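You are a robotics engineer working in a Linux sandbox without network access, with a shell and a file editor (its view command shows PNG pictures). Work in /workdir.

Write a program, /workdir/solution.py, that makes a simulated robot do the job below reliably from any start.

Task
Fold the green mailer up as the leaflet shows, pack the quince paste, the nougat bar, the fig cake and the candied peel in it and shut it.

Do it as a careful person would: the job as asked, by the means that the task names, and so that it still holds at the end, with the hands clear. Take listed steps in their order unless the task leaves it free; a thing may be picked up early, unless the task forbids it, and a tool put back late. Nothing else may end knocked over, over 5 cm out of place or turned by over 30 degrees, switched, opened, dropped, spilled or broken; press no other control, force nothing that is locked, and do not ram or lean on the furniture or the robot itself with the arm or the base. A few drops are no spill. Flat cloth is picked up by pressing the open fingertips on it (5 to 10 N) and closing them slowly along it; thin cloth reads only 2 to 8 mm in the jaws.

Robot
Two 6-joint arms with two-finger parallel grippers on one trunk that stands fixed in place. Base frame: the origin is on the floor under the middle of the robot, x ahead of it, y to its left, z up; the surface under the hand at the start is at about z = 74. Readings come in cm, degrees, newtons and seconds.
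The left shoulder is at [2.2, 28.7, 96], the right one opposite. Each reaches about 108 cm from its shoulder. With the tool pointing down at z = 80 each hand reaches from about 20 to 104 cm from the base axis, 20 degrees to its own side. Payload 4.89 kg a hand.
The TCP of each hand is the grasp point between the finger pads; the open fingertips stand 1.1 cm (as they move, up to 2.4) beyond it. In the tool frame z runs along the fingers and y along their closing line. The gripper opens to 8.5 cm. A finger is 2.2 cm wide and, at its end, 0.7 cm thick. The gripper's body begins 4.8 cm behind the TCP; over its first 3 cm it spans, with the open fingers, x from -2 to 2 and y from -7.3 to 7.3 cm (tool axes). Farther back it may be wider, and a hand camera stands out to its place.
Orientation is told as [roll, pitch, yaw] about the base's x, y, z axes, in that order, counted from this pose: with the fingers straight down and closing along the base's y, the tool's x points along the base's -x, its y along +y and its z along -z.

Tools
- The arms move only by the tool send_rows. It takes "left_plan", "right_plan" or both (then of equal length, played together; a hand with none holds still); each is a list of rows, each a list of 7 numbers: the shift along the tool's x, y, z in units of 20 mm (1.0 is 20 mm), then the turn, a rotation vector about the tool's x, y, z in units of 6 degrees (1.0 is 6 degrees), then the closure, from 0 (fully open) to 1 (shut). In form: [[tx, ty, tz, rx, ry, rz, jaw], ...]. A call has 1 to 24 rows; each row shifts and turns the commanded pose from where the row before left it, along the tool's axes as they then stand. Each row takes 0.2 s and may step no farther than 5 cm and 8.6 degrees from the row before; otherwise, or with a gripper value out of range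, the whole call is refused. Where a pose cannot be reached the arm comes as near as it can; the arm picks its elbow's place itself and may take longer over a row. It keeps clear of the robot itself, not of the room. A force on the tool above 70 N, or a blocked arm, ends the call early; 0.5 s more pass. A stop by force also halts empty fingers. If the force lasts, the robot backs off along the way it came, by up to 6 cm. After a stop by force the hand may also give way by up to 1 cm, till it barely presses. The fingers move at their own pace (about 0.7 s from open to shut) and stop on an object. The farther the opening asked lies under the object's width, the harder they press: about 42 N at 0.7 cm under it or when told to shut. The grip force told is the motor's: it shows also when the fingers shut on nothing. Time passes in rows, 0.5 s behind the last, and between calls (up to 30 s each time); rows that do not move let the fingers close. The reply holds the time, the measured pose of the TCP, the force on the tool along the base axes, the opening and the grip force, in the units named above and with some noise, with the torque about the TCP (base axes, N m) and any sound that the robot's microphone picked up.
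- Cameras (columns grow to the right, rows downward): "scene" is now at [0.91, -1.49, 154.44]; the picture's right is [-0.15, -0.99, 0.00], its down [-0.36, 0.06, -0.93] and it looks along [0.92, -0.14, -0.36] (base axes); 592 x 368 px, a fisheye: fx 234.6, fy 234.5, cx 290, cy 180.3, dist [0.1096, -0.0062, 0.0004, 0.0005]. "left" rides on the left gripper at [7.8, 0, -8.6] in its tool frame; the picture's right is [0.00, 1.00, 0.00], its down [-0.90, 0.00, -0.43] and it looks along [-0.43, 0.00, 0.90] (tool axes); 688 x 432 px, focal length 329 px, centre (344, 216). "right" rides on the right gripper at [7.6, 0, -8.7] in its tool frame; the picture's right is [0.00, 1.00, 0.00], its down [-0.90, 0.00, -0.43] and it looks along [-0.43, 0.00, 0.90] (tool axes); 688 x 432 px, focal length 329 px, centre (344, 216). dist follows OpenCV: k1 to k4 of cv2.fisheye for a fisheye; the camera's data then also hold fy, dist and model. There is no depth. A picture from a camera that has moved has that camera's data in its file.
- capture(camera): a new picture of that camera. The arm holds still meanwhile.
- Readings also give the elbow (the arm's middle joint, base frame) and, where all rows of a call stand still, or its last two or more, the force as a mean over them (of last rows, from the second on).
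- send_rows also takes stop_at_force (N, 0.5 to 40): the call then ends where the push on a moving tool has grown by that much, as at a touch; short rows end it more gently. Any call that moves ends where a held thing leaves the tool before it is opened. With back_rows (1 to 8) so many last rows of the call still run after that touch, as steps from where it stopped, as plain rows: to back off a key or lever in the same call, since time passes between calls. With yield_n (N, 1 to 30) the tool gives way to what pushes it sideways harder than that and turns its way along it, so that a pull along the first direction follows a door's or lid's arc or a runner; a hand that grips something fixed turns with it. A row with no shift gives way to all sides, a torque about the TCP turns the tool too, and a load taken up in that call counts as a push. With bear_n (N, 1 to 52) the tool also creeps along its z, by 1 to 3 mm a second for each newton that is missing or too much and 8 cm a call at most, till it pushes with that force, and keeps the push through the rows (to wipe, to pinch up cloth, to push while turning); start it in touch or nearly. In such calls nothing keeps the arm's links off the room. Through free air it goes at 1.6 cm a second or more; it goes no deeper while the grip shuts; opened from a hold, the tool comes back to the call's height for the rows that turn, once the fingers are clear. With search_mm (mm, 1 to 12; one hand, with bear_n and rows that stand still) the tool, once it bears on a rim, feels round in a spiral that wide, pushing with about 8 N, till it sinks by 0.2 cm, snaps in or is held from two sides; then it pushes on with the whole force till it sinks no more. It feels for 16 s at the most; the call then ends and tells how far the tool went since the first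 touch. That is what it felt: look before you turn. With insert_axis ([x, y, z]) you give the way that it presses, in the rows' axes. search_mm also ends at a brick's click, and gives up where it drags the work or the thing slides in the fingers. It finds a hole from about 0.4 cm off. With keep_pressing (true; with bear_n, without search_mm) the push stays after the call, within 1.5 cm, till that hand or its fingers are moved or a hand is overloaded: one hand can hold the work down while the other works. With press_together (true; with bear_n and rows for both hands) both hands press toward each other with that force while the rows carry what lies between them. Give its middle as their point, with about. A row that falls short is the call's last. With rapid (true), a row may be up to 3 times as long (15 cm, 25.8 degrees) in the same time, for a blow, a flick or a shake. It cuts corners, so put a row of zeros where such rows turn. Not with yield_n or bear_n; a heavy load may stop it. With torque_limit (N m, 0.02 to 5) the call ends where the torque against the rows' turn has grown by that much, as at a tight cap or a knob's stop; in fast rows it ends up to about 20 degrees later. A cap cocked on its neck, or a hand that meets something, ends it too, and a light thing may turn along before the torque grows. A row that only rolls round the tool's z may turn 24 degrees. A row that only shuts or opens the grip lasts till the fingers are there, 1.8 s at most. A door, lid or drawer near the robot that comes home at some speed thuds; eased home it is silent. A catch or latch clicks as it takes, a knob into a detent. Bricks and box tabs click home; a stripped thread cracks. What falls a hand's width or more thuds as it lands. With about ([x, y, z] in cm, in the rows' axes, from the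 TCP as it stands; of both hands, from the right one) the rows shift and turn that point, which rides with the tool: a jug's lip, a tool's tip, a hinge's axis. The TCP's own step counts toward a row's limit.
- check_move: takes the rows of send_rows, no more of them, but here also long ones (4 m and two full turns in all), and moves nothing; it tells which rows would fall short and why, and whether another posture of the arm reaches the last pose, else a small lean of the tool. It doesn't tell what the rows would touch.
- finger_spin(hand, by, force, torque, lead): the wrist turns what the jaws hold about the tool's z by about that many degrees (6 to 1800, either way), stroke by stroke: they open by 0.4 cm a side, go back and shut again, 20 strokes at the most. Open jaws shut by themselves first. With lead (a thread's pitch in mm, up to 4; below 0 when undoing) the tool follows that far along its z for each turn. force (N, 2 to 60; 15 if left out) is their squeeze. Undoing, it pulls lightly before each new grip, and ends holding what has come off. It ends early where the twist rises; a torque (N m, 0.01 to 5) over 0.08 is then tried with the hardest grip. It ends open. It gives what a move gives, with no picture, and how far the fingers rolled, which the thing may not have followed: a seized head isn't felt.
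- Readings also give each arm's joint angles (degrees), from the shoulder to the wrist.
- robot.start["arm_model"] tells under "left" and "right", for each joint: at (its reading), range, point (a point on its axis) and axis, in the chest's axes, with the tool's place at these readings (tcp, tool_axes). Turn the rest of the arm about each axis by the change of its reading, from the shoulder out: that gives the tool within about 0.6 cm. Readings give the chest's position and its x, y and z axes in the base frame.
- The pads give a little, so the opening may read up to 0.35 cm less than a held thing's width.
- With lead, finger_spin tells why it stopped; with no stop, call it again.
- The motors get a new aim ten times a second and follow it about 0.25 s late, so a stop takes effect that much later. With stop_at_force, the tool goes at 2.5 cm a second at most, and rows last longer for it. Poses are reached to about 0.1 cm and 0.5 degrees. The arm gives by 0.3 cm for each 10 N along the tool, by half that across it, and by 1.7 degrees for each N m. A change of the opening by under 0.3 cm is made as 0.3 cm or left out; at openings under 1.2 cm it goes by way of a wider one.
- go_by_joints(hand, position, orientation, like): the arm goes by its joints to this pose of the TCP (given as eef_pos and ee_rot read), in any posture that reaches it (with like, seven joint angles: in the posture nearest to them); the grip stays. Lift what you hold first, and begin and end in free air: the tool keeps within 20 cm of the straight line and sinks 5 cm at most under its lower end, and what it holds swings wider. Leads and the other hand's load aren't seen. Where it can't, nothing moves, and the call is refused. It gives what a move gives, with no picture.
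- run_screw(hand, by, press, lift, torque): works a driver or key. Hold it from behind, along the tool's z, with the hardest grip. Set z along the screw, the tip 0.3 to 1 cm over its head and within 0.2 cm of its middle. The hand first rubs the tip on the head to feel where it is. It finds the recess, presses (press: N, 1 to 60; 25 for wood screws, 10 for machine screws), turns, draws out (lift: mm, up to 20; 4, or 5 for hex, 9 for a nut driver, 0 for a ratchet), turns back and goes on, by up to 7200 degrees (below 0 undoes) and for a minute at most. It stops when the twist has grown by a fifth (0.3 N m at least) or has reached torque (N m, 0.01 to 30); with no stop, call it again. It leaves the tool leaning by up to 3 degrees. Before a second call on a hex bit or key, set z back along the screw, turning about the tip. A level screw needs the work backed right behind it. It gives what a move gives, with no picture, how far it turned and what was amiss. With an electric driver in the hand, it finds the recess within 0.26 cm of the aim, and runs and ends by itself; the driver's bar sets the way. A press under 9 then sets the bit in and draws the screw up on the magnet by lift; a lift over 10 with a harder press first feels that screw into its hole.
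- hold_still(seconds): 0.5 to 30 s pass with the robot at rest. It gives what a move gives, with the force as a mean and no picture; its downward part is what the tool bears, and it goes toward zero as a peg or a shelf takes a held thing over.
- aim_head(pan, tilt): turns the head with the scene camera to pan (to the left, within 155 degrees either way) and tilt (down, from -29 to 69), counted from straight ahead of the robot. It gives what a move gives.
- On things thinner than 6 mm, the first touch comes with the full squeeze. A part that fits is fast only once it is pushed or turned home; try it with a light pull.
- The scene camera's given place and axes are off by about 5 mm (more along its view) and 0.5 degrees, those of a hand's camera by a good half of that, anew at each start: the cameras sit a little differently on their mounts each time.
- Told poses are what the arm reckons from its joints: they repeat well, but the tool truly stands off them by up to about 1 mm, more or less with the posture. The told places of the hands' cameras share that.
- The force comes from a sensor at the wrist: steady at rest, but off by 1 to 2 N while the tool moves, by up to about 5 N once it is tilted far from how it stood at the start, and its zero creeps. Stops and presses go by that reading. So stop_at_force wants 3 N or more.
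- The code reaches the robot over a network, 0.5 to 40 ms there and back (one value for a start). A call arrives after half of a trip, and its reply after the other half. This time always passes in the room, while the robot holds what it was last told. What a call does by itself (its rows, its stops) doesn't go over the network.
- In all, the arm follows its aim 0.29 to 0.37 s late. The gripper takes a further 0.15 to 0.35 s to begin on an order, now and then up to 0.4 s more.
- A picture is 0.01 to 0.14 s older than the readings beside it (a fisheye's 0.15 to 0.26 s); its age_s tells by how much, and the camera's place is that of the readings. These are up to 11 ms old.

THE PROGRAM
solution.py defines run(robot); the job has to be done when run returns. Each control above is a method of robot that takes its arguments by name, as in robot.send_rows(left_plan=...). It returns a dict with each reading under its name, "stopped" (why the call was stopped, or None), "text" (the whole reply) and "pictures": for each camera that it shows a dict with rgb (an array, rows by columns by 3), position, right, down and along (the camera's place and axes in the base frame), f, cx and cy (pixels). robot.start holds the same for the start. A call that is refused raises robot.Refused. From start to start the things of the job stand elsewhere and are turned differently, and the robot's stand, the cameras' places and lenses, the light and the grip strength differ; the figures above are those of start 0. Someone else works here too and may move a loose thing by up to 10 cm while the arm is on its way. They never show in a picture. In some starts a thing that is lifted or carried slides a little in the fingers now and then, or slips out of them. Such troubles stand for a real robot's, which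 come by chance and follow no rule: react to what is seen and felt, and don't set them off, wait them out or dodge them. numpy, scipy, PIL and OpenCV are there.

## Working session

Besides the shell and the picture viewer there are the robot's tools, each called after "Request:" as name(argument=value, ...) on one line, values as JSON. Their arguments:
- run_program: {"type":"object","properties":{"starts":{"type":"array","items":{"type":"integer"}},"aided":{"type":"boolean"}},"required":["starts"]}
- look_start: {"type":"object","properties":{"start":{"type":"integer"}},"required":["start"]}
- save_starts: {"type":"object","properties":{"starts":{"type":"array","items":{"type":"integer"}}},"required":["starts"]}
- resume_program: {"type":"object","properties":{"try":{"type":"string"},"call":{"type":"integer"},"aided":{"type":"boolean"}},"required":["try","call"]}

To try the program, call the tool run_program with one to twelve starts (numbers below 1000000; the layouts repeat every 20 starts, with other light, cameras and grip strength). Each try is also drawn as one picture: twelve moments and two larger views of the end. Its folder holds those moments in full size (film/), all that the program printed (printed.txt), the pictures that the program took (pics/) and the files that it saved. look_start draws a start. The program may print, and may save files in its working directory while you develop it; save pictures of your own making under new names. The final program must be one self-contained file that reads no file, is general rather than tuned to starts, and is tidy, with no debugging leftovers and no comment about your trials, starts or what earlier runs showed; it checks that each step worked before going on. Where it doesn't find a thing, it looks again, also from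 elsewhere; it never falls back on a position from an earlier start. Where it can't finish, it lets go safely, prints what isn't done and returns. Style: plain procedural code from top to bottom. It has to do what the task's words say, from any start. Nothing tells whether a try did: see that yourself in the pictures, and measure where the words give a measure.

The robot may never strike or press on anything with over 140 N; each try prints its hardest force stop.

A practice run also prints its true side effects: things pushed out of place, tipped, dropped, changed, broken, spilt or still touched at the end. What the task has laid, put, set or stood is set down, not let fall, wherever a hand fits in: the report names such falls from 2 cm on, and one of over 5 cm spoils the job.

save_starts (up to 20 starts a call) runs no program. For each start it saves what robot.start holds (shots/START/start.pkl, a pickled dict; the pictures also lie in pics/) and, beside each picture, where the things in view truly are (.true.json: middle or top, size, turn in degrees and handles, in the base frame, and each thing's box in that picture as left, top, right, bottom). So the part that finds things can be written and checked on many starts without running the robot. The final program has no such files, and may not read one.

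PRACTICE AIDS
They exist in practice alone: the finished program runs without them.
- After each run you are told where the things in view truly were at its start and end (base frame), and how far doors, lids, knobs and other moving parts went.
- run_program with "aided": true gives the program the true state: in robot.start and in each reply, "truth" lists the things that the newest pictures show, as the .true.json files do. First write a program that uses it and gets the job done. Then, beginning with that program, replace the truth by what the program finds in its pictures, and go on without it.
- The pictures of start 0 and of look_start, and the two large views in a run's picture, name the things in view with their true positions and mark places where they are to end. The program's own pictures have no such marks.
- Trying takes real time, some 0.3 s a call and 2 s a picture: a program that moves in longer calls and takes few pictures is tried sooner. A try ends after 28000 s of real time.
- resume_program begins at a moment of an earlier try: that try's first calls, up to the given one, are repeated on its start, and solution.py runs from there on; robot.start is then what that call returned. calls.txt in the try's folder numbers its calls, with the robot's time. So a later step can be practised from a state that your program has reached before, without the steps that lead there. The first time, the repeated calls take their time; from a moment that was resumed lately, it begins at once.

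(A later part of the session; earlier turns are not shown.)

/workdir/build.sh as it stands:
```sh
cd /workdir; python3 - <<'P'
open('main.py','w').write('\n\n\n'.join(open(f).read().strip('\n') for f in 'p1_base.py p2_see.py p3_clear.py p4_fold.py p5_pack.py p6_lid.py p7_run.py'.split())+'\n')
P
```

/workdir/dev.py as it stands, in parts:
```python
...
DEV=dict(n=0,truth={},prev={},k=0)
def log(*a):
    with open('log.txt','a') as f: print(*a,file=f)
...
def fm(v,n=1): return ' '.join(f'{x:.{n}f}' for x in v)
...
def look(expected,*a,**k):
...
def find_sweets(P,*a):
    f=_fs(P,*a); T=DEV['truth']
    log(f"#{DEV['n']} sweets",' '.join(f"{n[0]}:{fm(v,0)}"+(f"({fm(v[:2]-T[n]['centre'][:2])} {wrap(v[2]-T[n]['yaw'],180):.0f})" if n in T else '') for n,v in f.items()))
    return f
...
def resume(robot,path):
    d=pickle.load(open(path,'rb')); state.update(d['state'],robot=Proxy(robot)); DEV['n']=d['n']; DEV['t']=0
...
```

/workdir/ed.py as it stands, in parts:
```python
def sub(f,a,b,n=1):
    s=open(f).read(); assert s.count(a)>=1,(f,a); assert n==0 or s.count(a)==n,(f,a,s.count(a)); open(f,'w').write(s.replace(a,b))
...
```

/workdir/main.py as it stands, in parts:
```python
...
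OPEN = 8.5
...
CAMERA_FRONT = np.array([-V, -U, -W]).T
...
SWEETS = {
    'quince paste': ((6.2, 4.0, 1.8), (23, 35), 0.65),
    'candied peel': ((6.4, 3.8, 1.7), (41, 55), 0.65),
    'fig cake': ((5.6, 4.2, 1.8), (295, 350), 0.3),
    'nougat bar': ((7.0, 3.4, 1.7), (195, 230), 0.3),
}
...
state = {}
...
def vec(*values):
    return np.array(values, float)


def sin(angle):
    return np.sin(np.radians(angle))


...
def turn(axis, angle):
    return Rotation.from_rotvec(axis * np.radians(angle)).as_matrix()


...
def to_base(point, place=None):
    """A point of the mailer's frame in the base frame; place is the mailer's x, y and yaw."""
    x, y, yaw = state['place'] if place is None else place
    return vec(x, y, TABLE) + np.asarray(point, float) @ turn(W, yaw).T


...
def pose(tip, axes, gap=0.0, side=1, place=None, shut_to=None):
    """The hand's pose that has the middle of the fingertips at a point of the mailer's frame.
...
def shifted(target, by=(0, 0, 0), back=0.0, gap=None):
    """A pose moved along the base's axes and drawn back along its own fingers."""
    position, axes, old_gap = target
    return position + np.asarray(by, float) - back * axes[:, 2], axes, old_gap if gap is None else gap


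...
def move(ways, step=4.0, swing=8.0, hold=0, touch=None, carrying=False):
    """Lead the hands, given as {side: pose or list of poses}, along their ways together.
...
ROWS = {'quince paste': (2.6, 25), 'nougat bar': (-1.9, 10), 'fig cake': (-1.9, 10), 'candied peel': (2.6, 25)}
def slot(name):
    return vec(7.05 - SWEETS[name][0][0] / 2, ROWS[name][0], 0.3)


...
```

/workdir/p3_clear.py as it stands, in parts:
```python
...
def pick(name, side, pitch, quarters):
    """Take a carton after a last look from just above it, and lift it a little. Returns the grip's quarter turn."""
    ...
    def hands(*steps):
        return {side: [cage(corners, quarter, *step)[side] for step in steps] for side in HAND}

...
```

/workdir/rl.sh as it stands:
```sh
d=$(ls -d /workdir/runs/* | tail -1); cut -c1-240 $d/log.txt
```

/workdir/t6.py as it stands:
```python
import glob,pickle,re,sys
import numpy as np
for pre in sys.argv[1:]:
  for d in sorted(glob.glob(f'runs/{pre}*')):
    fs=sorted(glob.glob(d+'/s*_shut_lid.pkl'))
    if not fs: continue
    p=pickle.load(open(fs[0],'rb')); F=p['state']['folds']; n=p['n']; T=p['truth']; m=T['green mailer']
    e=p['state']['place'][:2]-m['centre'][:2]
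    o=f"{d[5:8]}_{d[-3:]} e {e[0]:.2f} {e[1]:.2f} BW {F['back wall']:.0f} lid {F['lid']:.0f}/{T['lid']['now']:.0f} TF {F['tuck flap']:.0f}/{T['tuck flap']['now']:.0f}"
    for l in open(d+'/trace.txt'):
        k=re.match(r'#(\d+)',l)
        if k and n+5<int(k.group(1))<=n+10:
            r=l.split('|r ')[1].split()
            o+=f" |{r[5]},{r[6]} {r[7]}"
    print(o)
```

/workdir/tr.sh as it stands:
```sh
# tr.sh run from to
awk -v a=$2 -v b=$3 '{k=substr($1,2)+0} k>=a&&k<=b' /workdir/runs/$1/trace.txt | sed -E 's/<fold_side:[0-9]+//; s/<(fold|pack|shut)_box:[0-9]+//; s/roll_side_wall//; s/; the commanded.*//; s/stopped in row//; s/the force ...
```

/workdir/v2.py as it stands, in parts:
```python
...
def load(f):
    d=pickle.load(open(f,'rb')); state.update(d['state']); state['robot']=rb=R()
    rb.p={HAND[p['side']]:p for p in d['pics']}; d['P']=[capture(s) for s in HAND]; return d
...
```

```bash
cd /workdir && cat runs/073_start304/log.txt | cut -c1-220; python3 t6.py 073
```

```text
#12 calibrate place 54.4 -7.9 -86.8 err 0.04 0.09 0.2 edge 38.000000000000185 {1: array([-0.13,  0.12,  0.32, -0.26, -0.08, -0.27]), -1: array([-0.19,  0.06, -0.06, -0.11,  0.15, -0.05])}
#18 sweets f:83 -27 17(0.3 0.1 -0) c:56 -36 34(0.1 0.0 0) n:70 16 44(0.1 0.1 0) q:74 30 7(0.0 0.1 -0)
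#20 sweets n:70 16 43(-0.0 0.0 -1)
  !! #26 set_aside:568<make_room:1085 stopped in row 5 (left hand): the force on the tool changed by as much as was asked; the commanded pose now lies on the row's line, as far along as the tool got
#29 set_aside nougat bar
#31 sweets f:83 -26 17(0.2 0.2 0)
  !! #37 set_aside:568<make_room:1085 stopped in row 5 (right hand): the force on the tool changed by as much as was asked; the commanded pose now lies on the row's line, as far along as the tool got
#40 set_aside fig cake
#42 sweets q:74 30 7(-0.1 -0.1 -0)
#51 set_aside quince paste
#57 sweets f:77 -38 18(0.3 0.1 1) c:56 -36 34(0.1 0.1 0) q:77 38 6(0.1 0.1 -1) n:65 38 44(0.0 0.1 -0)
  !! #62 slide_blank:623<place_blank:640<fold_box:1093 stopped in row 4 (right hand): the force on the tool passed its limit at 70 N (the readings are from after the stop); the commanded pose is now the measured one
TROUBLE slide_blank stopped in row 4 (right hand): the force on the tool passed its limit at 70 N (the readings are from after the stop); the commanded pose is now the measured one
#62 slide_blank 54.4 -7.9 -86.7
#72 slide_blank 45.5 0.0 -90.0
#75 [112] place_blank place 46.1 0.1 -88.2 err -0.01 0.11 -0.2
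#97 [165] look place 46.3 0.1 -87.6 err 0.11 0.15 0.4 ag 0.98 clicks 0 F=1/1 FW=83/85 BW=33/-0 RFE=-11/-10 LFE=-8/-10 LIW=-4/0
#112 [209] look place 45.7 0.1 -89.0 err 0.03 0.09 -0.0 ag 0.97 clicks 0 F=1/1 FW=77/85 BW=97/-0 lid=6/8 RBE=-32/-29 LBE=-28/-29 LW=-3/0
#123 [227] look place 55.1 0.1 -89.8 err 0.10 0.09 0.2 ag 0.97 clicks 0 FW=83/85 BW=93/-0
#140 [260] look place 55.2 0.2 -89.5 err 0.13 0.07 0.5 ag 0.97 clicks 0 BW=90/-0 lid=-14/-15 RFE=-15/-10 RIW=4/-0 LW=1/0
#159 [310] look place 55.4 0.3 -89.4 err 0.06 0.09 0.6 ag 0.97 clicks 0 BW=86/-0 RFE=90/88 RBE=90/84
#178 [361] look place 55.3 0.3 -89.1 err 0.08 0.09 -0.1 ag 0.97 clicks 0 LFE=91/85 LBE=89/86
  !! #200 roll_side_wall:828<fold_side:848<fold_box:1105 heard: click, click
#213 [428] look place 55.2 0.2 -89.2 err 0.12 0.06 -0.2 ag 0.97 clicks 2 FW=90/85 lid=-10/-14 LFE=91/90 LBE=89/90 LOW=91/90 LWT=90/89 LIW=90/91
  !! #231 roll_side_wall:822<fold_side:848<fold_box:1105 stopped in row 5 (right hand): the held thing left the tool; the commanded pose is now the measured one
  !! #232 roll_side_wall:822<fold_side:848<fold_box:1105 heard: click, click
#249 [499] look place 55.3 0.1 -88.5 err 0.07 0.15 0.5 ag 0.95 clicks 4 ROW=92/90 RWT=90/94 RIW=90/86
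#252 sweets q:77 38 7(-0.0 -0.0 -0) n:65 38 44(-0.0 0.0 -0)
#259 sweets n:65 38 44(-0.0 0.0 -0)
#266 sweets f:77 -38 17(0.3 0.1 0) c:56 -36 34(0.1 0.0 0) q:73 33 8(0.0 0.1 -0) n:65 38 44(0.0 0.1 -0)
#268 sweets q:73 32 8(-0.1 -0.0 -0) n:65 38 44(-0.1 -0.0 -0)
  !! #273 pack:915<pack_box:1116 stopped in row 22 (left hand): the held thing left the tool; the commanded pose is now the measured one
TROUBLE pack stopped in row 22 (left hand): the held thing left the tool; the commanded pose is now the measured one
#273 pack quince paste
#281 [551] look place 55.3 0.1 -88.7 err 0.08 0.13 0.3 ag 0.95 clicks 4 FW=89/90 BW=89/89 RBE=90/90
#281 sweets c:56 -36 34(0.1 0.7 0) q:54 15 88(0.1 0.1 -0)
#284 sweets q:54 15 88(0.3 0.0 -0) n:65 38 44(0.0 0.1 -0)
  !! #286 pick:542<pack:912<pack_box:1116 stopped in row 3 (left hand): the force on the tool changed by as much as was asked; the commanded pose now lies on the row's line, as far along as the tool got
#290 sweets q:54 15 88(0.2 0.0 -0) n:65 38 44(0.0 0.0 -0)
  !! #292 pick:542<pack:912<pack_box:1116 stopped in row 3 (left hand): the force on the tool changed by as much as was asked; the commanded pose now lies on the row's line, as far along as the tool got
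#296 sweets q:54 15 88(0.2 0.0 0) n:65 38 44(0.1 0.1 -0)
  !! #298 pick:542<pack:912<pack_box:1116 stopped in row 3 (left hand): the force on the tool changed by as much as was asked; the commanded pose now lies on the row's line, as far along as the tool got
#302 sweets q:54 15 88(0.2 0.0 0) n:65 38 44(-0.0 0.0 -0)
  !! #304 pick:542<pack:912<pack_box:1116 stopped in row 3 (left hand): the force on the tool changed by as much as was asked; the commanded pose now lies on the row's line, as far along as the tool got
#308 sweets q:54 15 88(0.2 0.0 0) n:65 38 44(-0.0 0.0 -0)
  !! #310 pick:542<pack:912<pack_box:1116 stopped in row 3 (left hand): the force on the tool changed by as much as was asked; the commanded pose now lies on the row's line, as far along as the tool got
TROUBLE pack the quince paste could not be picked up
#312 pack quince paste
#320 [605] look place 56.2 -0.2 -87.1 err 0.12 0.12 -0.1 ag 0.95 clicks 4
#320 sweets q:54 15 88(0.1 0.1 -0)
#323 sweets q:54 15 88(0.3 0.0 -0) n:65 38 44(0.0 0.1 -0)
  !! #325 pick:542<pack:912<pack_box:1116 stopped in row 3 (left hand): the force on the tool changed by as much as was asked; the commanded pose now lies on the row's line, as far along as the tool got
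#329 sweets q:54 15 87(0.2 0.0 -1) n:65 38 44(0.0 0.1 -0)
  !! #331 pick:542<pack:912<pack_box:1116 stopped in row 3 (left hand): the force on the tool changed by as much as was asked; the commanded pose now lies on the row's line, as far along as the tool got
#335 sweets q:54 15 88(0.2 0.0 -0) n:65 38 44(0.0 0.1 -0)
  !! #337 pick:542<pack:912<pack_box:1116 stopped in row 3 (left hand): the force on the tool changed by as much as was asked; the commanded pose now lies on the row's line, as far along as the tool got
#341 sweets q:54 15 87(0.3 0.0 -1) n:65 38 44(0.0 0.1 -0)
  !! #343 pick:542<pack:912<pack_box:1116 stopped in row 3 (left hand): the force on the tool changed by as much as was asked; the commanded pose now lies on the row's line, as far along as the tool got
#347 sweets q:54 15 88(0.2 -0.0 -0) n:65 38 44(-0.0 0.0 -0)
  !! #349 pick:542<pack:912<pack_box:1116 stopped in row 3 (left hand): the force on the tool changed by as much as was asked; the commanded pose now lies on the row's line, as far along as the tool got
TROUBLE pack the quince paste could not be picked up
#351 pack quince paste
#359 [659] look place 56.6 -0.5 -87.4 err 0.15 0.14 0.6 ag 0.96 clicks 4
#359 sweets q:54 15 88(0.0 0.0 -0) c:56 -36 34(0.0 0.8 -0)
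073_300 e 0.08 0.08 BW 94 lid -18/-14 TF 71/71 |0,-2 g7.55/1 |1,-2 g6.56/1 |1,-1 g5.68/0 |1,-1 g5.20/0 |1,-0 g5.20/0
073_301 e 0.18 0.09 BW 93 lid -18/-15 TF 72/72 |0,1 g7.56/0 |-0,0 g6.55/0 |0,0 g5.67/1 |-0,1 g5.21/0 |0,2 g5.21/1
073_302 e 0.09 0.18 BW 94 lid -19/-16 TF 72/71 |3,0 g7.55/1 |2,1 g6.56/0 |2,-0 g5.68/0 |1,1 g5.15/1 |2,1 g5.20/1
073_303 e 0.01 -0.08 BW 95 lid -20/-15 TF 72/72 |1,-1 g7.57/1 |1,-1 g6.55/0 |1,-0 g5.68/0 |1,0 g5.16/0 |1,0 g5.19/1
073_305 e 0.04 -0.01 BW 95 lid -21/-15 TF 73/72 |1,1 g7.55/1 |1,1 g6.56/0 |1,2 g5.68/0 |0,2 g5.20/0 |1,2 g5.24/2
073_306 e 0.11 -0.09 BW 94 lid -20/-15 TF 73/72 |0,-0 g7.56/1 |0,-0 g6.57/1 |0,-1 g5.61/1 |0,-0 g5.21/0 |1,1 g5.25/1
073_307 e 0.12 0.04 BW 95 lid -21/-16 TF 74/72 |1,-0 g7.56/0 |0,-0 g6.56/0 |1,-0 g5.68/0 |1,0 g5.20/0 |0,2 g5.20/0
073_308 e 0.32 -0.02 BW 93 lid -20/-15 TF 72/72 |1,-1 g7.56/1 |1,0 g6.56/1 |1,-0 g5.67/1 |1,-0 g5.16/0 |1,1 g5.21/1
073_309 e 0.16 0.05 BW 95 lid -21/-15 TF 74/72 |1,1 g7.56/0 |1,-0 g6.55/0 |1,0 g5.69/0 |1,1 g5.16/0 |0,2 g5.21/1
073_310 e 0.08 0.21 BW 94 lid -19/-15 TF 72/72 |2,1 g7.56/1 |2,1 g6.56/1 |2,0 g5.68/0 |2,1 g5.20/1 |1,2 g5.20/1
073_311 e 0.27 0.03 BW 94 lid -19/-15 TF 71/72 |2,-0 g7.56/0 |2,-0 g6.57/1 |2,-1 g5.68/0 |1,1 g5.19/1 |1,2 g5.19/1
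```

View /workdir/runs/073_start304/film.png

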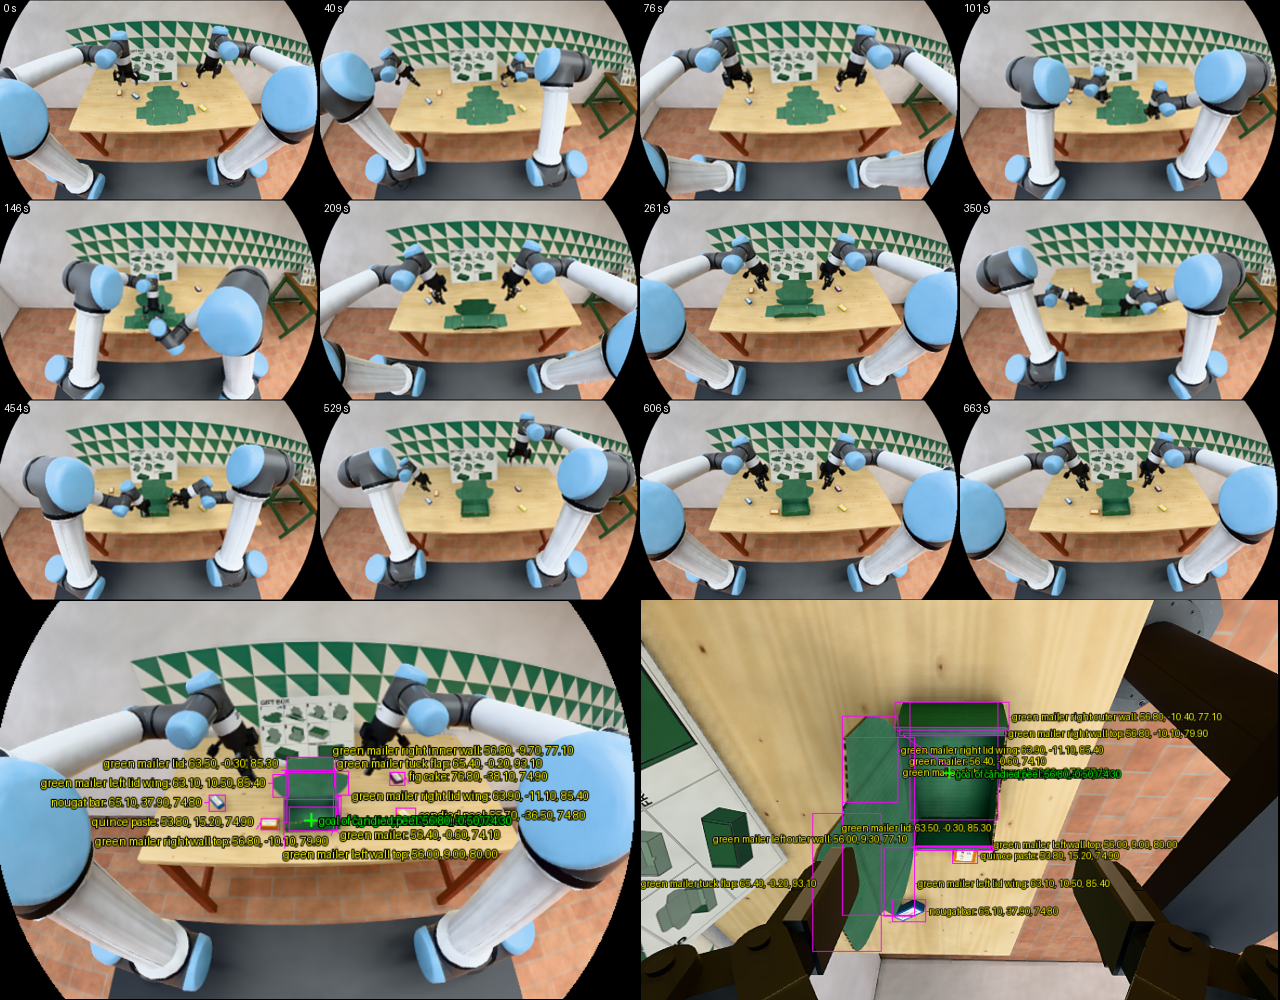

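```bash
cd /workdir && sed -n 615,626p main.py; sh tr.sh 073_start304 57 74; echo; sh tr.sh 073_start304 268 287; grep -n "^6[0-3] \|^#6[0-3]" runs/073_start304/calls.txt | cut -c1-300; grep -H "held thing left" runs/0[4-7]*/log.txt | grep -e 'pack:' -e 'set_aside:' -e 'pick:' | grep '!!' | sed -E 's/; the comm.*//; s/runs\///; s/log.txt//' | cut -c1-150
```

```text
def slide_blank(goal):
    _, corners, quarter, way = plan_stroke(goal)

    def hands(*steps):
        return {side: [cage(corners, quarter, *step)[side] for step in steps] for side in HAND}

    move(hands((way[0], 1.2, 18), (way[0], 1.2, 1.2)), hold=1)
    move(hands((way[0], 1.2), (way[0],)), step=0.7)
    move(hands(*((place,) for place in way[1:])), step=0.8, swing=4, hold=1)
    move(hands((way[-1], 0.9), (way[-1], 0.9, 18)), step=3)
    state['place'] = way[-1]
#58 [82] take_pictures:430<over_blank:443<place_blank:633 |l -18.0 3.5 31.1 F -0 0 -0 g8.51/0 |r 17.8 1.5 31.0 F -0 1 -0 g8.51/0
#61 [86] slide_blank:622<place_blank:640 |l -16.6 8.1 1.1 F 0 0 0 g0.00/33 |r 16.5 -8.0 1.1 F 0 -0 0 g0.00/28
#62 [88] slide_blank:623<place_blank:640 |l -16.5 8.0 -0.0 F 0 -0 -0 g0.00/32 |r 16.5 -7.9 0.0 F -0 -0 1 g0.00/28  4 (right hand): the force on the tool passed its limit 
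#63 [90] back_off:1048<place_blank:640 |l -16.5 8.0 -0.0 F 0 -0 1 g1.48/0 |r 16.5 -7.9 0.0 F -0 0 1 g1.48/0
#64 [91] back_off:1050<place_blank:640 |l -16.5 7.9 7.0 F 0 0 -0 g1.48/0 |r 16.5 -8.0 7.0 F 0 0 -1 g1.48/0
#65 [93] back_off:1051<place_blank:640 |l -16.5 8.0 23.6 F 0 -0 -0 g1.48/0 |r 16.5 -7.9 23.5 F 0 0 -1 g1.48/0
#66 [96] take_pictures:430<over_blank:443<place_blank:633 |l -18.0 3.6 31.0 F -0 0 -1 g8.47/0 |r 17.9 1.6 30.9 F -1 -0 -1 g8.51/0
#69 [101] slide_blank:622<place_blank:640 |l -16.6 8.0 1.2 F 0 -0 0 g0.00/30 |r 16.5 -8.0 1.2 F 0 0 -0 g0.00/33
#70 [102] slide_blank:623<place_blank:640 |l -15.6 7.1 -0.0 F -0 1 0 g0.00/29 |r 15.5 -7.1 0.0 F 1 -1 3 g0.00/33
#71 [107] slide_blank:624<place_blank:640 |l -23.5 -0.6 -0.0 F -0 1 -0 g0.00/30 |r 6.8 -16.4 0.0 F 3 2 3 g0.00/33
#72 [109] slide_blank:625<place_blank:640 |l -24.1 0.2 18.0 F 0 -0 -1 g0.00/30 |r 7.4 -17.1 18.0 F -0 0 -1 g0.00/33
#73 [112] take_pictures:430<over_blank:443<place_blank:633 |l -18.0 2.6 31.0 F -0 -0 -1 g8.47/0 |r 17.9 2.6 31.0 F -0 0 -1 g8.51/0

#269 [530] pick:541<pack:912 |l -33.2 18.6 3.9 F -0 -0 -0 g8.06/0 |r 28.4 12.0 32.9 F 0 -0 -1 g8.51/0
#270 [532] pick:542<pack:912 |l -32.2 18.6 1.6 F -0 -0 0 g8.06/0 |r 28.4 12.0 32.9 F 0 -0 -0 g8.51/0
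#271 [534] pick:543<pack:912 |l -31.9 18.7 1.1 F -1 -0 0 g6.04/11 |r 28.4 12.0 32.9 F 0 0 -1 g8.51/0
#272 [535] pick:545<pack:912 |l -31.9 18.7 3.9 F -0 -0 -1 g6.04/12 |r 28.4 12.0 32.9 F 0 0 -1 g8.51/0
#273 [540] pack:915 |l -9.1 0.8 8.7 F 1 0 1 g5.74/0 |r 28.4 12.0 32.9 F -1 -0 -0 g8.51/0  22 (left hand): LEFT
#274 [542] back_off:1048 |l -9.1 0.6 9.0 F 1 0 1 g7.26/0 |r 28.4 12.0 32.9 F -0 -0 0 g8.51/0
#275 [544] back_off:1050 |l -8.2 -2.4 15.3 F 2 0 0 g7.26/0 |r 28.4 12.0 32.9 F -0 -0 -0 g8.51/0
#276 [545] back_off:1051 |l -8.2 -2.4 24.6 F 1 0 0 g7.26/0 |r 28.4 12.0 32.9 F 0 -0 0 g8.51/0
#277 [549] take_pictures:430<look:473 |l -14.9 5.8 27.0 F -0 -0 -1 g8.51/0 |r 14.1 -7.6 27.0 F -1 0 0 g8.51/0
#280 [551] look:474 |l -16.0 -1.0 27.0 F 0 0 -0 g8.51/0 |r 16.0 -1.0 27.0 F -2 -0 -0 g8.51/0
#282 [554] pack:911 |l -30.0 -2.0 22.0 F 0 0 1 g8.51/0 |r 16.0 -1.0 27.0 F -1 -1 0 g8.51/0
#283 [557] pick:531<pack:912 |l -15.3 -4.4 8.1 F 1 0 1 g8.51/0 |r 16.0 -1.0 27.0 F -1 -0 0 g8.51/0
#285 [559] pick:541<pack:912 |l -15.2 -2.2 3.8 F 1 0 1 g8.06/0 |r 16.0 -1.0 27.0 F -2 -0 -0 g8.51/0
#286 [560] pick:542<pack:912 |l -15.1 -1.6 2.7 F 1 -0 0 g8.06/0 |r 16.0 -1.0 27.0 F -1 0 -0 g8.51/0  3 (left hand): TOUCH
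#287 [562] set_jaws:190<let_go:749<pick:547<pack:912 |l -15.1 -1.7 2.7 F 1 0 0 g8.06/0 |r 16.0 -1.0 27.0 F -1 0 -0 g8.51/0
60:60 81.8 s capture
61:61 86.4 s send_rows
62:62 87.6 s send_rows
63:63 89.6 s send_rows
057_start203/:  !! #273 pack:891<pack_box:1064 stopped in row 14 (left hand): the held thing left the tool
057_start209/:  !! #309 pack:891<pack_box:1064 stopped in row 5 (right hand): the held thing left the tool
057_start212/:  !! #283 pack:891<pack_box:1064 stopped in row 17 (left hand): the held thing left the tool
071_start243/:  !! #282 pack:915<pack_box:1086 stopped in row 17 (left hand): the held thing left the tool
071_start249/:  !! #277 pack:915<pack_box:1086 stopped in row 17 (left hand): the held thing left the tool
073_start303/:  !! #25 set_aside:567<make_room:1085 stopped in row 6 (left hand): the held thing left the tool
073_start304/:  !! #273 pack:915<pack_box:1116 stopped in row 22 (left hand): the held thing left the tool
073_start307/:  !! #261 pack:915<pack_box:1116 stopped in row 5 (left hand): the held thing left the tool
```

```bash
cd /workdir && for r in 057_start203:273 057_start209:309 057_start212:283 071_start243:282 071_start249:277 073_start303:25 073_start307:261; do d=${r%:*}; n=${r#*:}; echo $d; sh tr.sh $d $((n-1)) $n | cut -c1-130; grep -A4 "!! #$n " runs/$d/log.txt | grep sweets | head -1; done; ls -d runs/05[5-9]* runs/06* runs/07* | wc -l; grep -l "pack candied" runs/0[4-7]*/log.txt | wc -l
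```

```text
057_start203
#272 [556] pick:534<pack:889 |l -38.0 -0.6 3.8 F -1 1 -0 g6.84/9 |r 16.0 -1.1 27.0 F -0 -0 0 g8.52/0
#273 [559] pack:891 |l -17.9 -2.1 8.5 F -1 0 1 g6.53/0 |r 16.0 -1.1 27.0 F -0 0 0 g8.52/0  14 (left hand): LEFT
#281 sweets q:65 4 90(-0.2 -0.2 0)
057_start209
#308 [630] pick:534<pack:889 |l -15.9 -1.0 27.0 F -0 1 -0 g8.53/0 |r 38.5 13.1 3.8 F -1 1 -1 g6.41/18
#309 [632] pack:891 |l -16.0 -1.1 27.0 F -0 1 0 g8.53/0 |r 33.9 5.1 3.8 F -1 2 1 g5.98/0  5 (right hand): LEFT
#317 sweets q:65 4 91(-0.1 -0.1 0) n:61 4 92(-0.1 -0.1 1) f:61 -4 92(0.0 0.2 0)
057_start212
#282 [593] pick:534<pack:889 |l -40.8 10.8 3.8 F 1 0 -1 g6.84/12 |r 16.0 -1.0 27.1 F -1 0 1 g8.52/0
#283 [597] pack:891 |l -18.9 -2.1 7.0 F 1 0 0 g6.47/0 |r 16.0 -1.0 27.1 F -1 -0 1 g8.52/0  17 (left hand): LEFT
#291 sweets q:65 4 89(-0.2 -0.2 -1) c:62 -38 138(-0.2 0.5 -0)
071_start243
#281 [598] pick:545<pack:912 |l -38.1 -1.5 3.8 F -0 -1 -2 g6.83/11 |r 16.0 -0.9 27.0 F 0 1 0 g8.50/0
#282 [602] pack:915 |l -12.5 -2.0 8.7 F 0 -1 0 g6.51/0 |r 16.0 -0.9 27.0 F 1 1 -0 g8.50/0  17 (left hand): LEFT
#290 sweets q:65 3 89(-0.1 -0.2 0) n:61 18 88(0.2 -0.0 -0)
071_start249
#276 [546] pick:545<pack:912 |l -46.2 18.1 3.8 F -1 1 -2 g6.84/10 |r 16.0 -1.0 27.0 F -2 0 -0 g8.53/0
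#277 [550] pack:915 |l -23.7 -2.0 4.0 F -0 0 -2 g6.52/0 |r 16.0 -1.1 27.0 F -2 0 -0 g8.53/0  17 (left hand): LEFT
#285 sweets q:66 5 95(-0.1 0.0 1) n:61 32 86(-0.3 -0.2 0) f:65 -38 14(-0.0 0.3 1)
073_start303
#24 [28] pick:545<set_aside:563<make_room:1085 |l -30.9 0.0 3.9 F 0 0 -1 g6.03/11 |r 18.5 0.0 33.0 F 0 0 -0 g8.53/0
#25 [30] set_aside:567<make_room:1085 |l -42.9 -2.6 3.8 F 1 1 -0 g5.71/0 |r 18.5 0.0 33.0 F -0 -0 -0 g8.53/0  6 (left hand): LEFT
#30 sweets n:64 29 42(0.0 -0.2 -0)
073_start307
#260 [552] pick:545<pack:912 |l -40.0 10.9 3.8 F -1 1 -3 g6.84/13 |r 16.0 -1.0 27.0 F -1 0 0 g8.53/0
#261 [554] pack:915 |l -36.9 7.1 3.8 F -0 1 -1 g6.48/0 |r 16.0 -1.1 27.0 F -1 -0 -0 g8.53/0  5 (left hand): LEFT
#269 sweets q:66 4 89(-0.0 -0.2 -0)
63
51
```

```bash
cd /workdir && python3 - <<'P'
from ed import *
sub('p3_clear.py',"""    move(hands((way[0], 1.2, 18), (way[0], 1.2, 1.2)), hold=1)
    move(hands((way[0], 1.2), (way[0],)), step=0.7)
""","""    move(hands((way[0], 1.2, 18), (way[0], 1.2, 1.2)), hold=1)
    move(hands((way[0], 1.2, 0.6), (way[0], 1.2)), step=0.2)
    move(hands((way[0],)), step=0.7)
""")
P
cat ed.py; sh build.sh; ls runs/073_start304/*.pkl | tr '\n' ' ' | sed 's/runs\/073_start304\///g'; python3 - <<'P'
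import pickle
d=pickle.load(open('/workdir/runs/073_start304/s0281_look.pkl','rb'))
print(d['truth']['quince paste'])
P
cat > drop.py <<'P'
def drop(name, u):
    side, pitch, (length, _, height) = state['side'][name], ROWS[name][1], SWEETS[name][0]
    tilt = turn(V, -8)
    def at(bottom, gap=length - 0.5):
        tip = bottom + length / 2 * sin(8) * W + tilt @ W * (height - 0.8)
        return pose(tip, tilt @ turn(U, pitch) @ CAMERA_FRONT, gap, side, shut_to=length - 0.5)
    move({side: pose((30, -2, 22), CAMERA_FRONT, OPEN, side)})
    pick(name, side, pitch, (0, 2))
    home = slot(name); a=vec(18,-2,7.3); b=home+7*W
    p=lambda u: a+(b-a)*(18-u)/(18-b[0])
    move({side: [at(x) for x in (vec(30, -2, 2.6), vec(21, -2, 2.6), a, p(u+2.5))]+[at(p(u-2.4),length+1)]}, step=2.5, hold=3)
    move({side: shifted(state['aim'][side],12*W,gap=OPEN)})
    P=look({}); find_sweets(P,2.05)
    t=DEV['truth'].get(name); 
    if t: log('DROP',name,u,'->',fm((vec(*t['centre'])-to_base((0,0,0)))@turn(W,state['place'][2])),'yaw',t['yaw'],'tilt',t.get('tilt'),'n',t['n'],DEV['n'])
P
cat > solution.py <<'P'
exec(compile(open('/workdir/dev.py').read(),'dev.py','exec'))
exec(open('/workdir/drop.py').read())
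def run(robot):
    resume(robot,'/workdir/runs/073_start304/s0249_pack.pkl')
    for n,u in zip(ROWS,(11,9.5,8,6.5)): drop(n,u)
P
```

```text
def sub(f,a,b,n=1):
    s=open(f).read(); assert s.count(a)>=1,(f,a); assert n==0 or s.count(a)==n,(f,a,s.count(a)); open(f,'w').write(s.replace(a,b))
def between(f,a,b,new):
    s=open(f).read(); i=s.index(a); j=s.index(b,i) if b else len(s); open(f,'w').write(s[:i]+new+s[j:])
s0000_calibrate.pkl s0000_make_room.pkl s0018_set_aside.pkl s0029_set_aside.pkl s0040_set_aside.pkl s0057_place_blank.pkl s0060_slide_blank.pkl s0068_slide_blank.pkl s0075_fold_front_wall.pkl s0076_start_back_crease.pkl s0097_fold_back_wall.pkl s0097_look.pkl s0112_look.pkl s0112_slide_box.pkl s0123_lean_lid_back.pkl s0123_look.pkl s0140_fold_ears.pkl s0140_look.pkl s0159_fold_ears.pkl s0159_look.pkl s0178_fold_side.pkl s0178_look.pkl s0213_fold_side.pkl s0213_look.pkl s0249_look.pkl s0249_pack.pkl s0281_look.pkl s0281_pack.pkl s0320_look.pkl s0320_pack.pkl s0359_look.pkl {'name': 'quince paste', 'centre': [53.8, 15.2, 74.9], 'size': [6.2, 4.0, 1.8], 'yaw': -92.0, 'tilt': 0, 'foot_top_z': [74.0, 75.8], 'n': 281}
```

Request:
resume_program(try="073_start304", call=249, aided=true)

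```text
start 304: the program ran to its end; ended at 634 s after 75 calls; force stops 1, the hardest at 70 N; side effects: gift quince was dropped, not set down; gift figs was dropped, not set down; quince paste was let fall 8 cm into its place; nougat bar was let fall 4 cm into its place; fig cake was let fall 6 cm into its place; candied peel was let fall 5 cm into its place; picture: runs/074_start304/film.png
truly, at the start (base frame, cm): green mailer middle [54.4, -8.0, 74.1], turned -87.0 degrees; quince paste middle [74.0, 30.1, 74.9], turned -173.0 degrees; green mailer inside top [54.8, -8.0, 74.3], turned -87.0 degrees; nougat bar middle [69.8, 16.0, 74.8], turned 44.0 degrees; fig cake middle [83.1, -26.7, 74.9], turned 17.0 degrees; candied peel middle [55.7, -36.5, 74.8], turned 34.0 degrees; green mailer left inner wall middle [53.4, 11.1, 74.1], turned to 0.0 degrees (shut 90.0, open 0.0); green mailer left wall top middle [53.5, 7.9, 74.1], turned to 0.0 degrees (shut 90.0, open 0.0); green mailer left outer wall middle [53.7, 4.7, 74.1], turned to -0.0 degrees (shut 90.0, open 0.0); green mailer right inner wall middle [55.4, -27.2, 74.1], turned to 0.0 degrees (shut 90.0, open 0.0); green mailer right wall top middle [55.2, -24.0, 74.1], turned to 0.0 degrees (shut 90.0, open 0.0); green mailer left back ear middle [62.1, 4.4, 74.1], turned to 0.0 degrees (shut 90.0, open 0.0); green mailer left front ear middle [45.3, 3.5, 74.1], turned to -0.0 degrees (shut 90.0, open 0.0); green mailer right outer wall middle [55.1, -20.8, 74.1], turned to -0.0 degrees (shut 90.0, open 0.0); green mailer right back ear middle [63.4, -19.5, 74.1], turned to 0.0 degrees (shut 90.0, open 0.0); green mailer right front ear middle [46.6, -20.4, 74.1], turned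 to -0.0 degrees (shut 90.0, open 0.0)
truly, at the end (base frame, cm): green mailer middle [55.2, 0.0, 74.1], turned -89.0 degrees; quince paste middle [58.3, 16.6, 74.9], turned 58.0 degrees; green mailer inside top [55.6, 0.0, 74.3], turned -89.0 degrees; nougat bar middle [52.9, 6.7, 77.7], turned 92.0 degrees; fig cake middle [52.7, -3.1, 75.2], turned 97.0 degrees; candied peel middle [56.4, -7.5, 77.5], turned -94.0 degrees; green mailer right lid wing middle [62.5, -10.7, 85.4], turned to 0.0 degrees (shut 90.0, open 0.0); green mailer left lid wing middle [62.1, 11.0, 85.4], turned to 0.0 degrees (shut 90.0, open 0.0); green mailer tuck flap middle [64.2, 0.2, 93.1], turned to -0.3 degrees (shut 90.0, open 0.0); green mailer right wall top middle [55.4, -9.5, 79.9], turned to 93.4 degrees (shut 90.0, open 0.0); green mailer left wall top middle [55.0, 9.6, 80.0], turned to 88.4 degrees (shut 90.0, open 0.0); green mailer lid middle [62.3, 0.2, 85.3], turned to -13.6 degrees (shut 90.0, open 0.0); green mailer right outer wall middle [55.4, -9.8, 77.1], turned to 89.5 degrees (shut 90.0, open 0.0); green mailer left outer wall middle [55.0, 9.9, 77.1], turned to 89.5 degrees (shut 90.0, open 0.0); green mailer right inner wall middle [55.3, -9.1, 77.1], turned to 85.8 degrees (shut 90.0, open 0.0); green mailer left inner wall middle [55.0, 9.2, 77.1], turned to 90.9 degrees (shut 90.0, open 0.0)
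truly, parts that move: green mailer left inner wall turns from 90 (shut) to 0 (open) degrees: 0 at the start, 0 to 110.6 on the way, 90.9 at the end; green mailer left wall top turns from 90 (shut) to 0 (open) degrees: 0 at the start, -0.7 to 93 on the way, 88.4 at the end; green mailer left outer wall turns from 90 (shut) to 0 (open) degrees: -0 at the start, -0.1 to 90.4 on the way, 89.5 at the end; green mailer right inner wall turns from 90 (shut) to 0 (open) degrees: 0 at the start, 0 to 99 on the way, 85.8 at the end; green mailer right wall top turns from 90 (shut) to 0 (open) degrees: 0 at the start, 0 to 99.4 on the way, 93.4 at the end; green mailer left back ear turns from 90 (shut) to 0 (open) degrees: 0 at the start, -54.8 to 147.8 on the way, 89.5 at the end; green mailer left front ear turns from 90 (shut) to 0 (open) degrees: -0 at the start, -23.5 to 145.2 on the way, 89.5 at the end; green mailer right outer wall turns from 90 (shut) to 0 (open) degrees: -0 at the start, -0 to 90.4 on the way, 89.5 at the end
```

```bash
cd /workdir && sh rl.sh | cut -c1-170; ls runs/074_start304/pics | tail -8; cat m2.py
```

```text
#252 sweets q:77 38 7(-0.1 -0.0 -0) n:65 38 44(-0.0 0.1 -0)
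#259 sweets n:65 38 44(-0.0 0.0 -0)
#266 sweets f:77 -38 17(0.3 0.1 0) c:56 -36 34(0.1 0.0 0) q:73 33 7(0.0 0.1 -1) n:65 38 44(0.0 0.1 -0)
#268 sweets q:73 32 8(-0.1 -0.1 -0) n:65 38 44(-0.1 -0.0 -0)
#280 [549] look place 55.3 0.1 -88.7 err 0.09 0.12 0.3 ag 0.95 clicks 4 FW=89/90 BW=88/89 lid=-10/-14 RFE=91/90 LFE=90/90 RBE=90/90 LBE=89/90 ROW=92/90 LOW=91/90 RWT=90/9
#280 sweets c:56 -36 34(0.1 0.8 0)
DROP quince paste 11 -> -16.4 3.4 0.9 yaw 58.0 tilt 180 n 280 280
#283 sweets n:65 38 44(-0.0 0.0 -0)
#294 [574] look place 55.3 0.2 -88.5 err 0.06 0.16 0.5 ag 0.92 clicks 4 LFE=95/95 LBE=81/90 LOW=110/90
#294 sweets 
DROP nougat bar 9.5 -> -6.6 -2.2 3.7 yaw 92.0 tilt 59 n 294 294
#297 sweets f:77 -38 17(-0.1 0.1 0)
#309 [603] look place 55.3 0.1 -88.4 err 0.09 0.12 0.6 ag 0.92 clicks 4 LFE=113/113 LOW=123/90 RW=4/0
#309 sweets 
DROP fig cake 8 -> 3.1 -2.7 1.2 yaw 97.0 tilt 180 n 309 309
#312 sweets c:56 -36 35(-0.1 0.0 1)
#324 [633] look place 55.2 0.2 -88.6 err 0.02 0.19 0.4 ag 0.93 clicks 4 LFE=129/90 LOW=136/90
#324 sweets c:56 -8 75(-0.4 -0.9 -11)
DROP candied peel 6.5 -> 7.7 1.0 3.5 yaw -94.0 tilt 90 n 324 324
357_right.json
357_right.png
366_right.json
366_right.png
367_left.json
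367_left.png
369_scene.json
369_scene.png
import sys
from PIL import Image,ImageDraw
fs=sys.argv[2:]; cols=int(sys.argv[1])
M=Image.new('RGB',(688*cols,432*((len(fs)+cols-1)//cols)))
for i,f in enumerate(fs):
    im=Image.open(f).convert('RGB').rotate(180); ImageDraw.Draw(im).text((4,4),f,fill='yellow'); M.paste(im,((i%cols)*688,(i//cols)*432))
M.save('pics/a.png')
```

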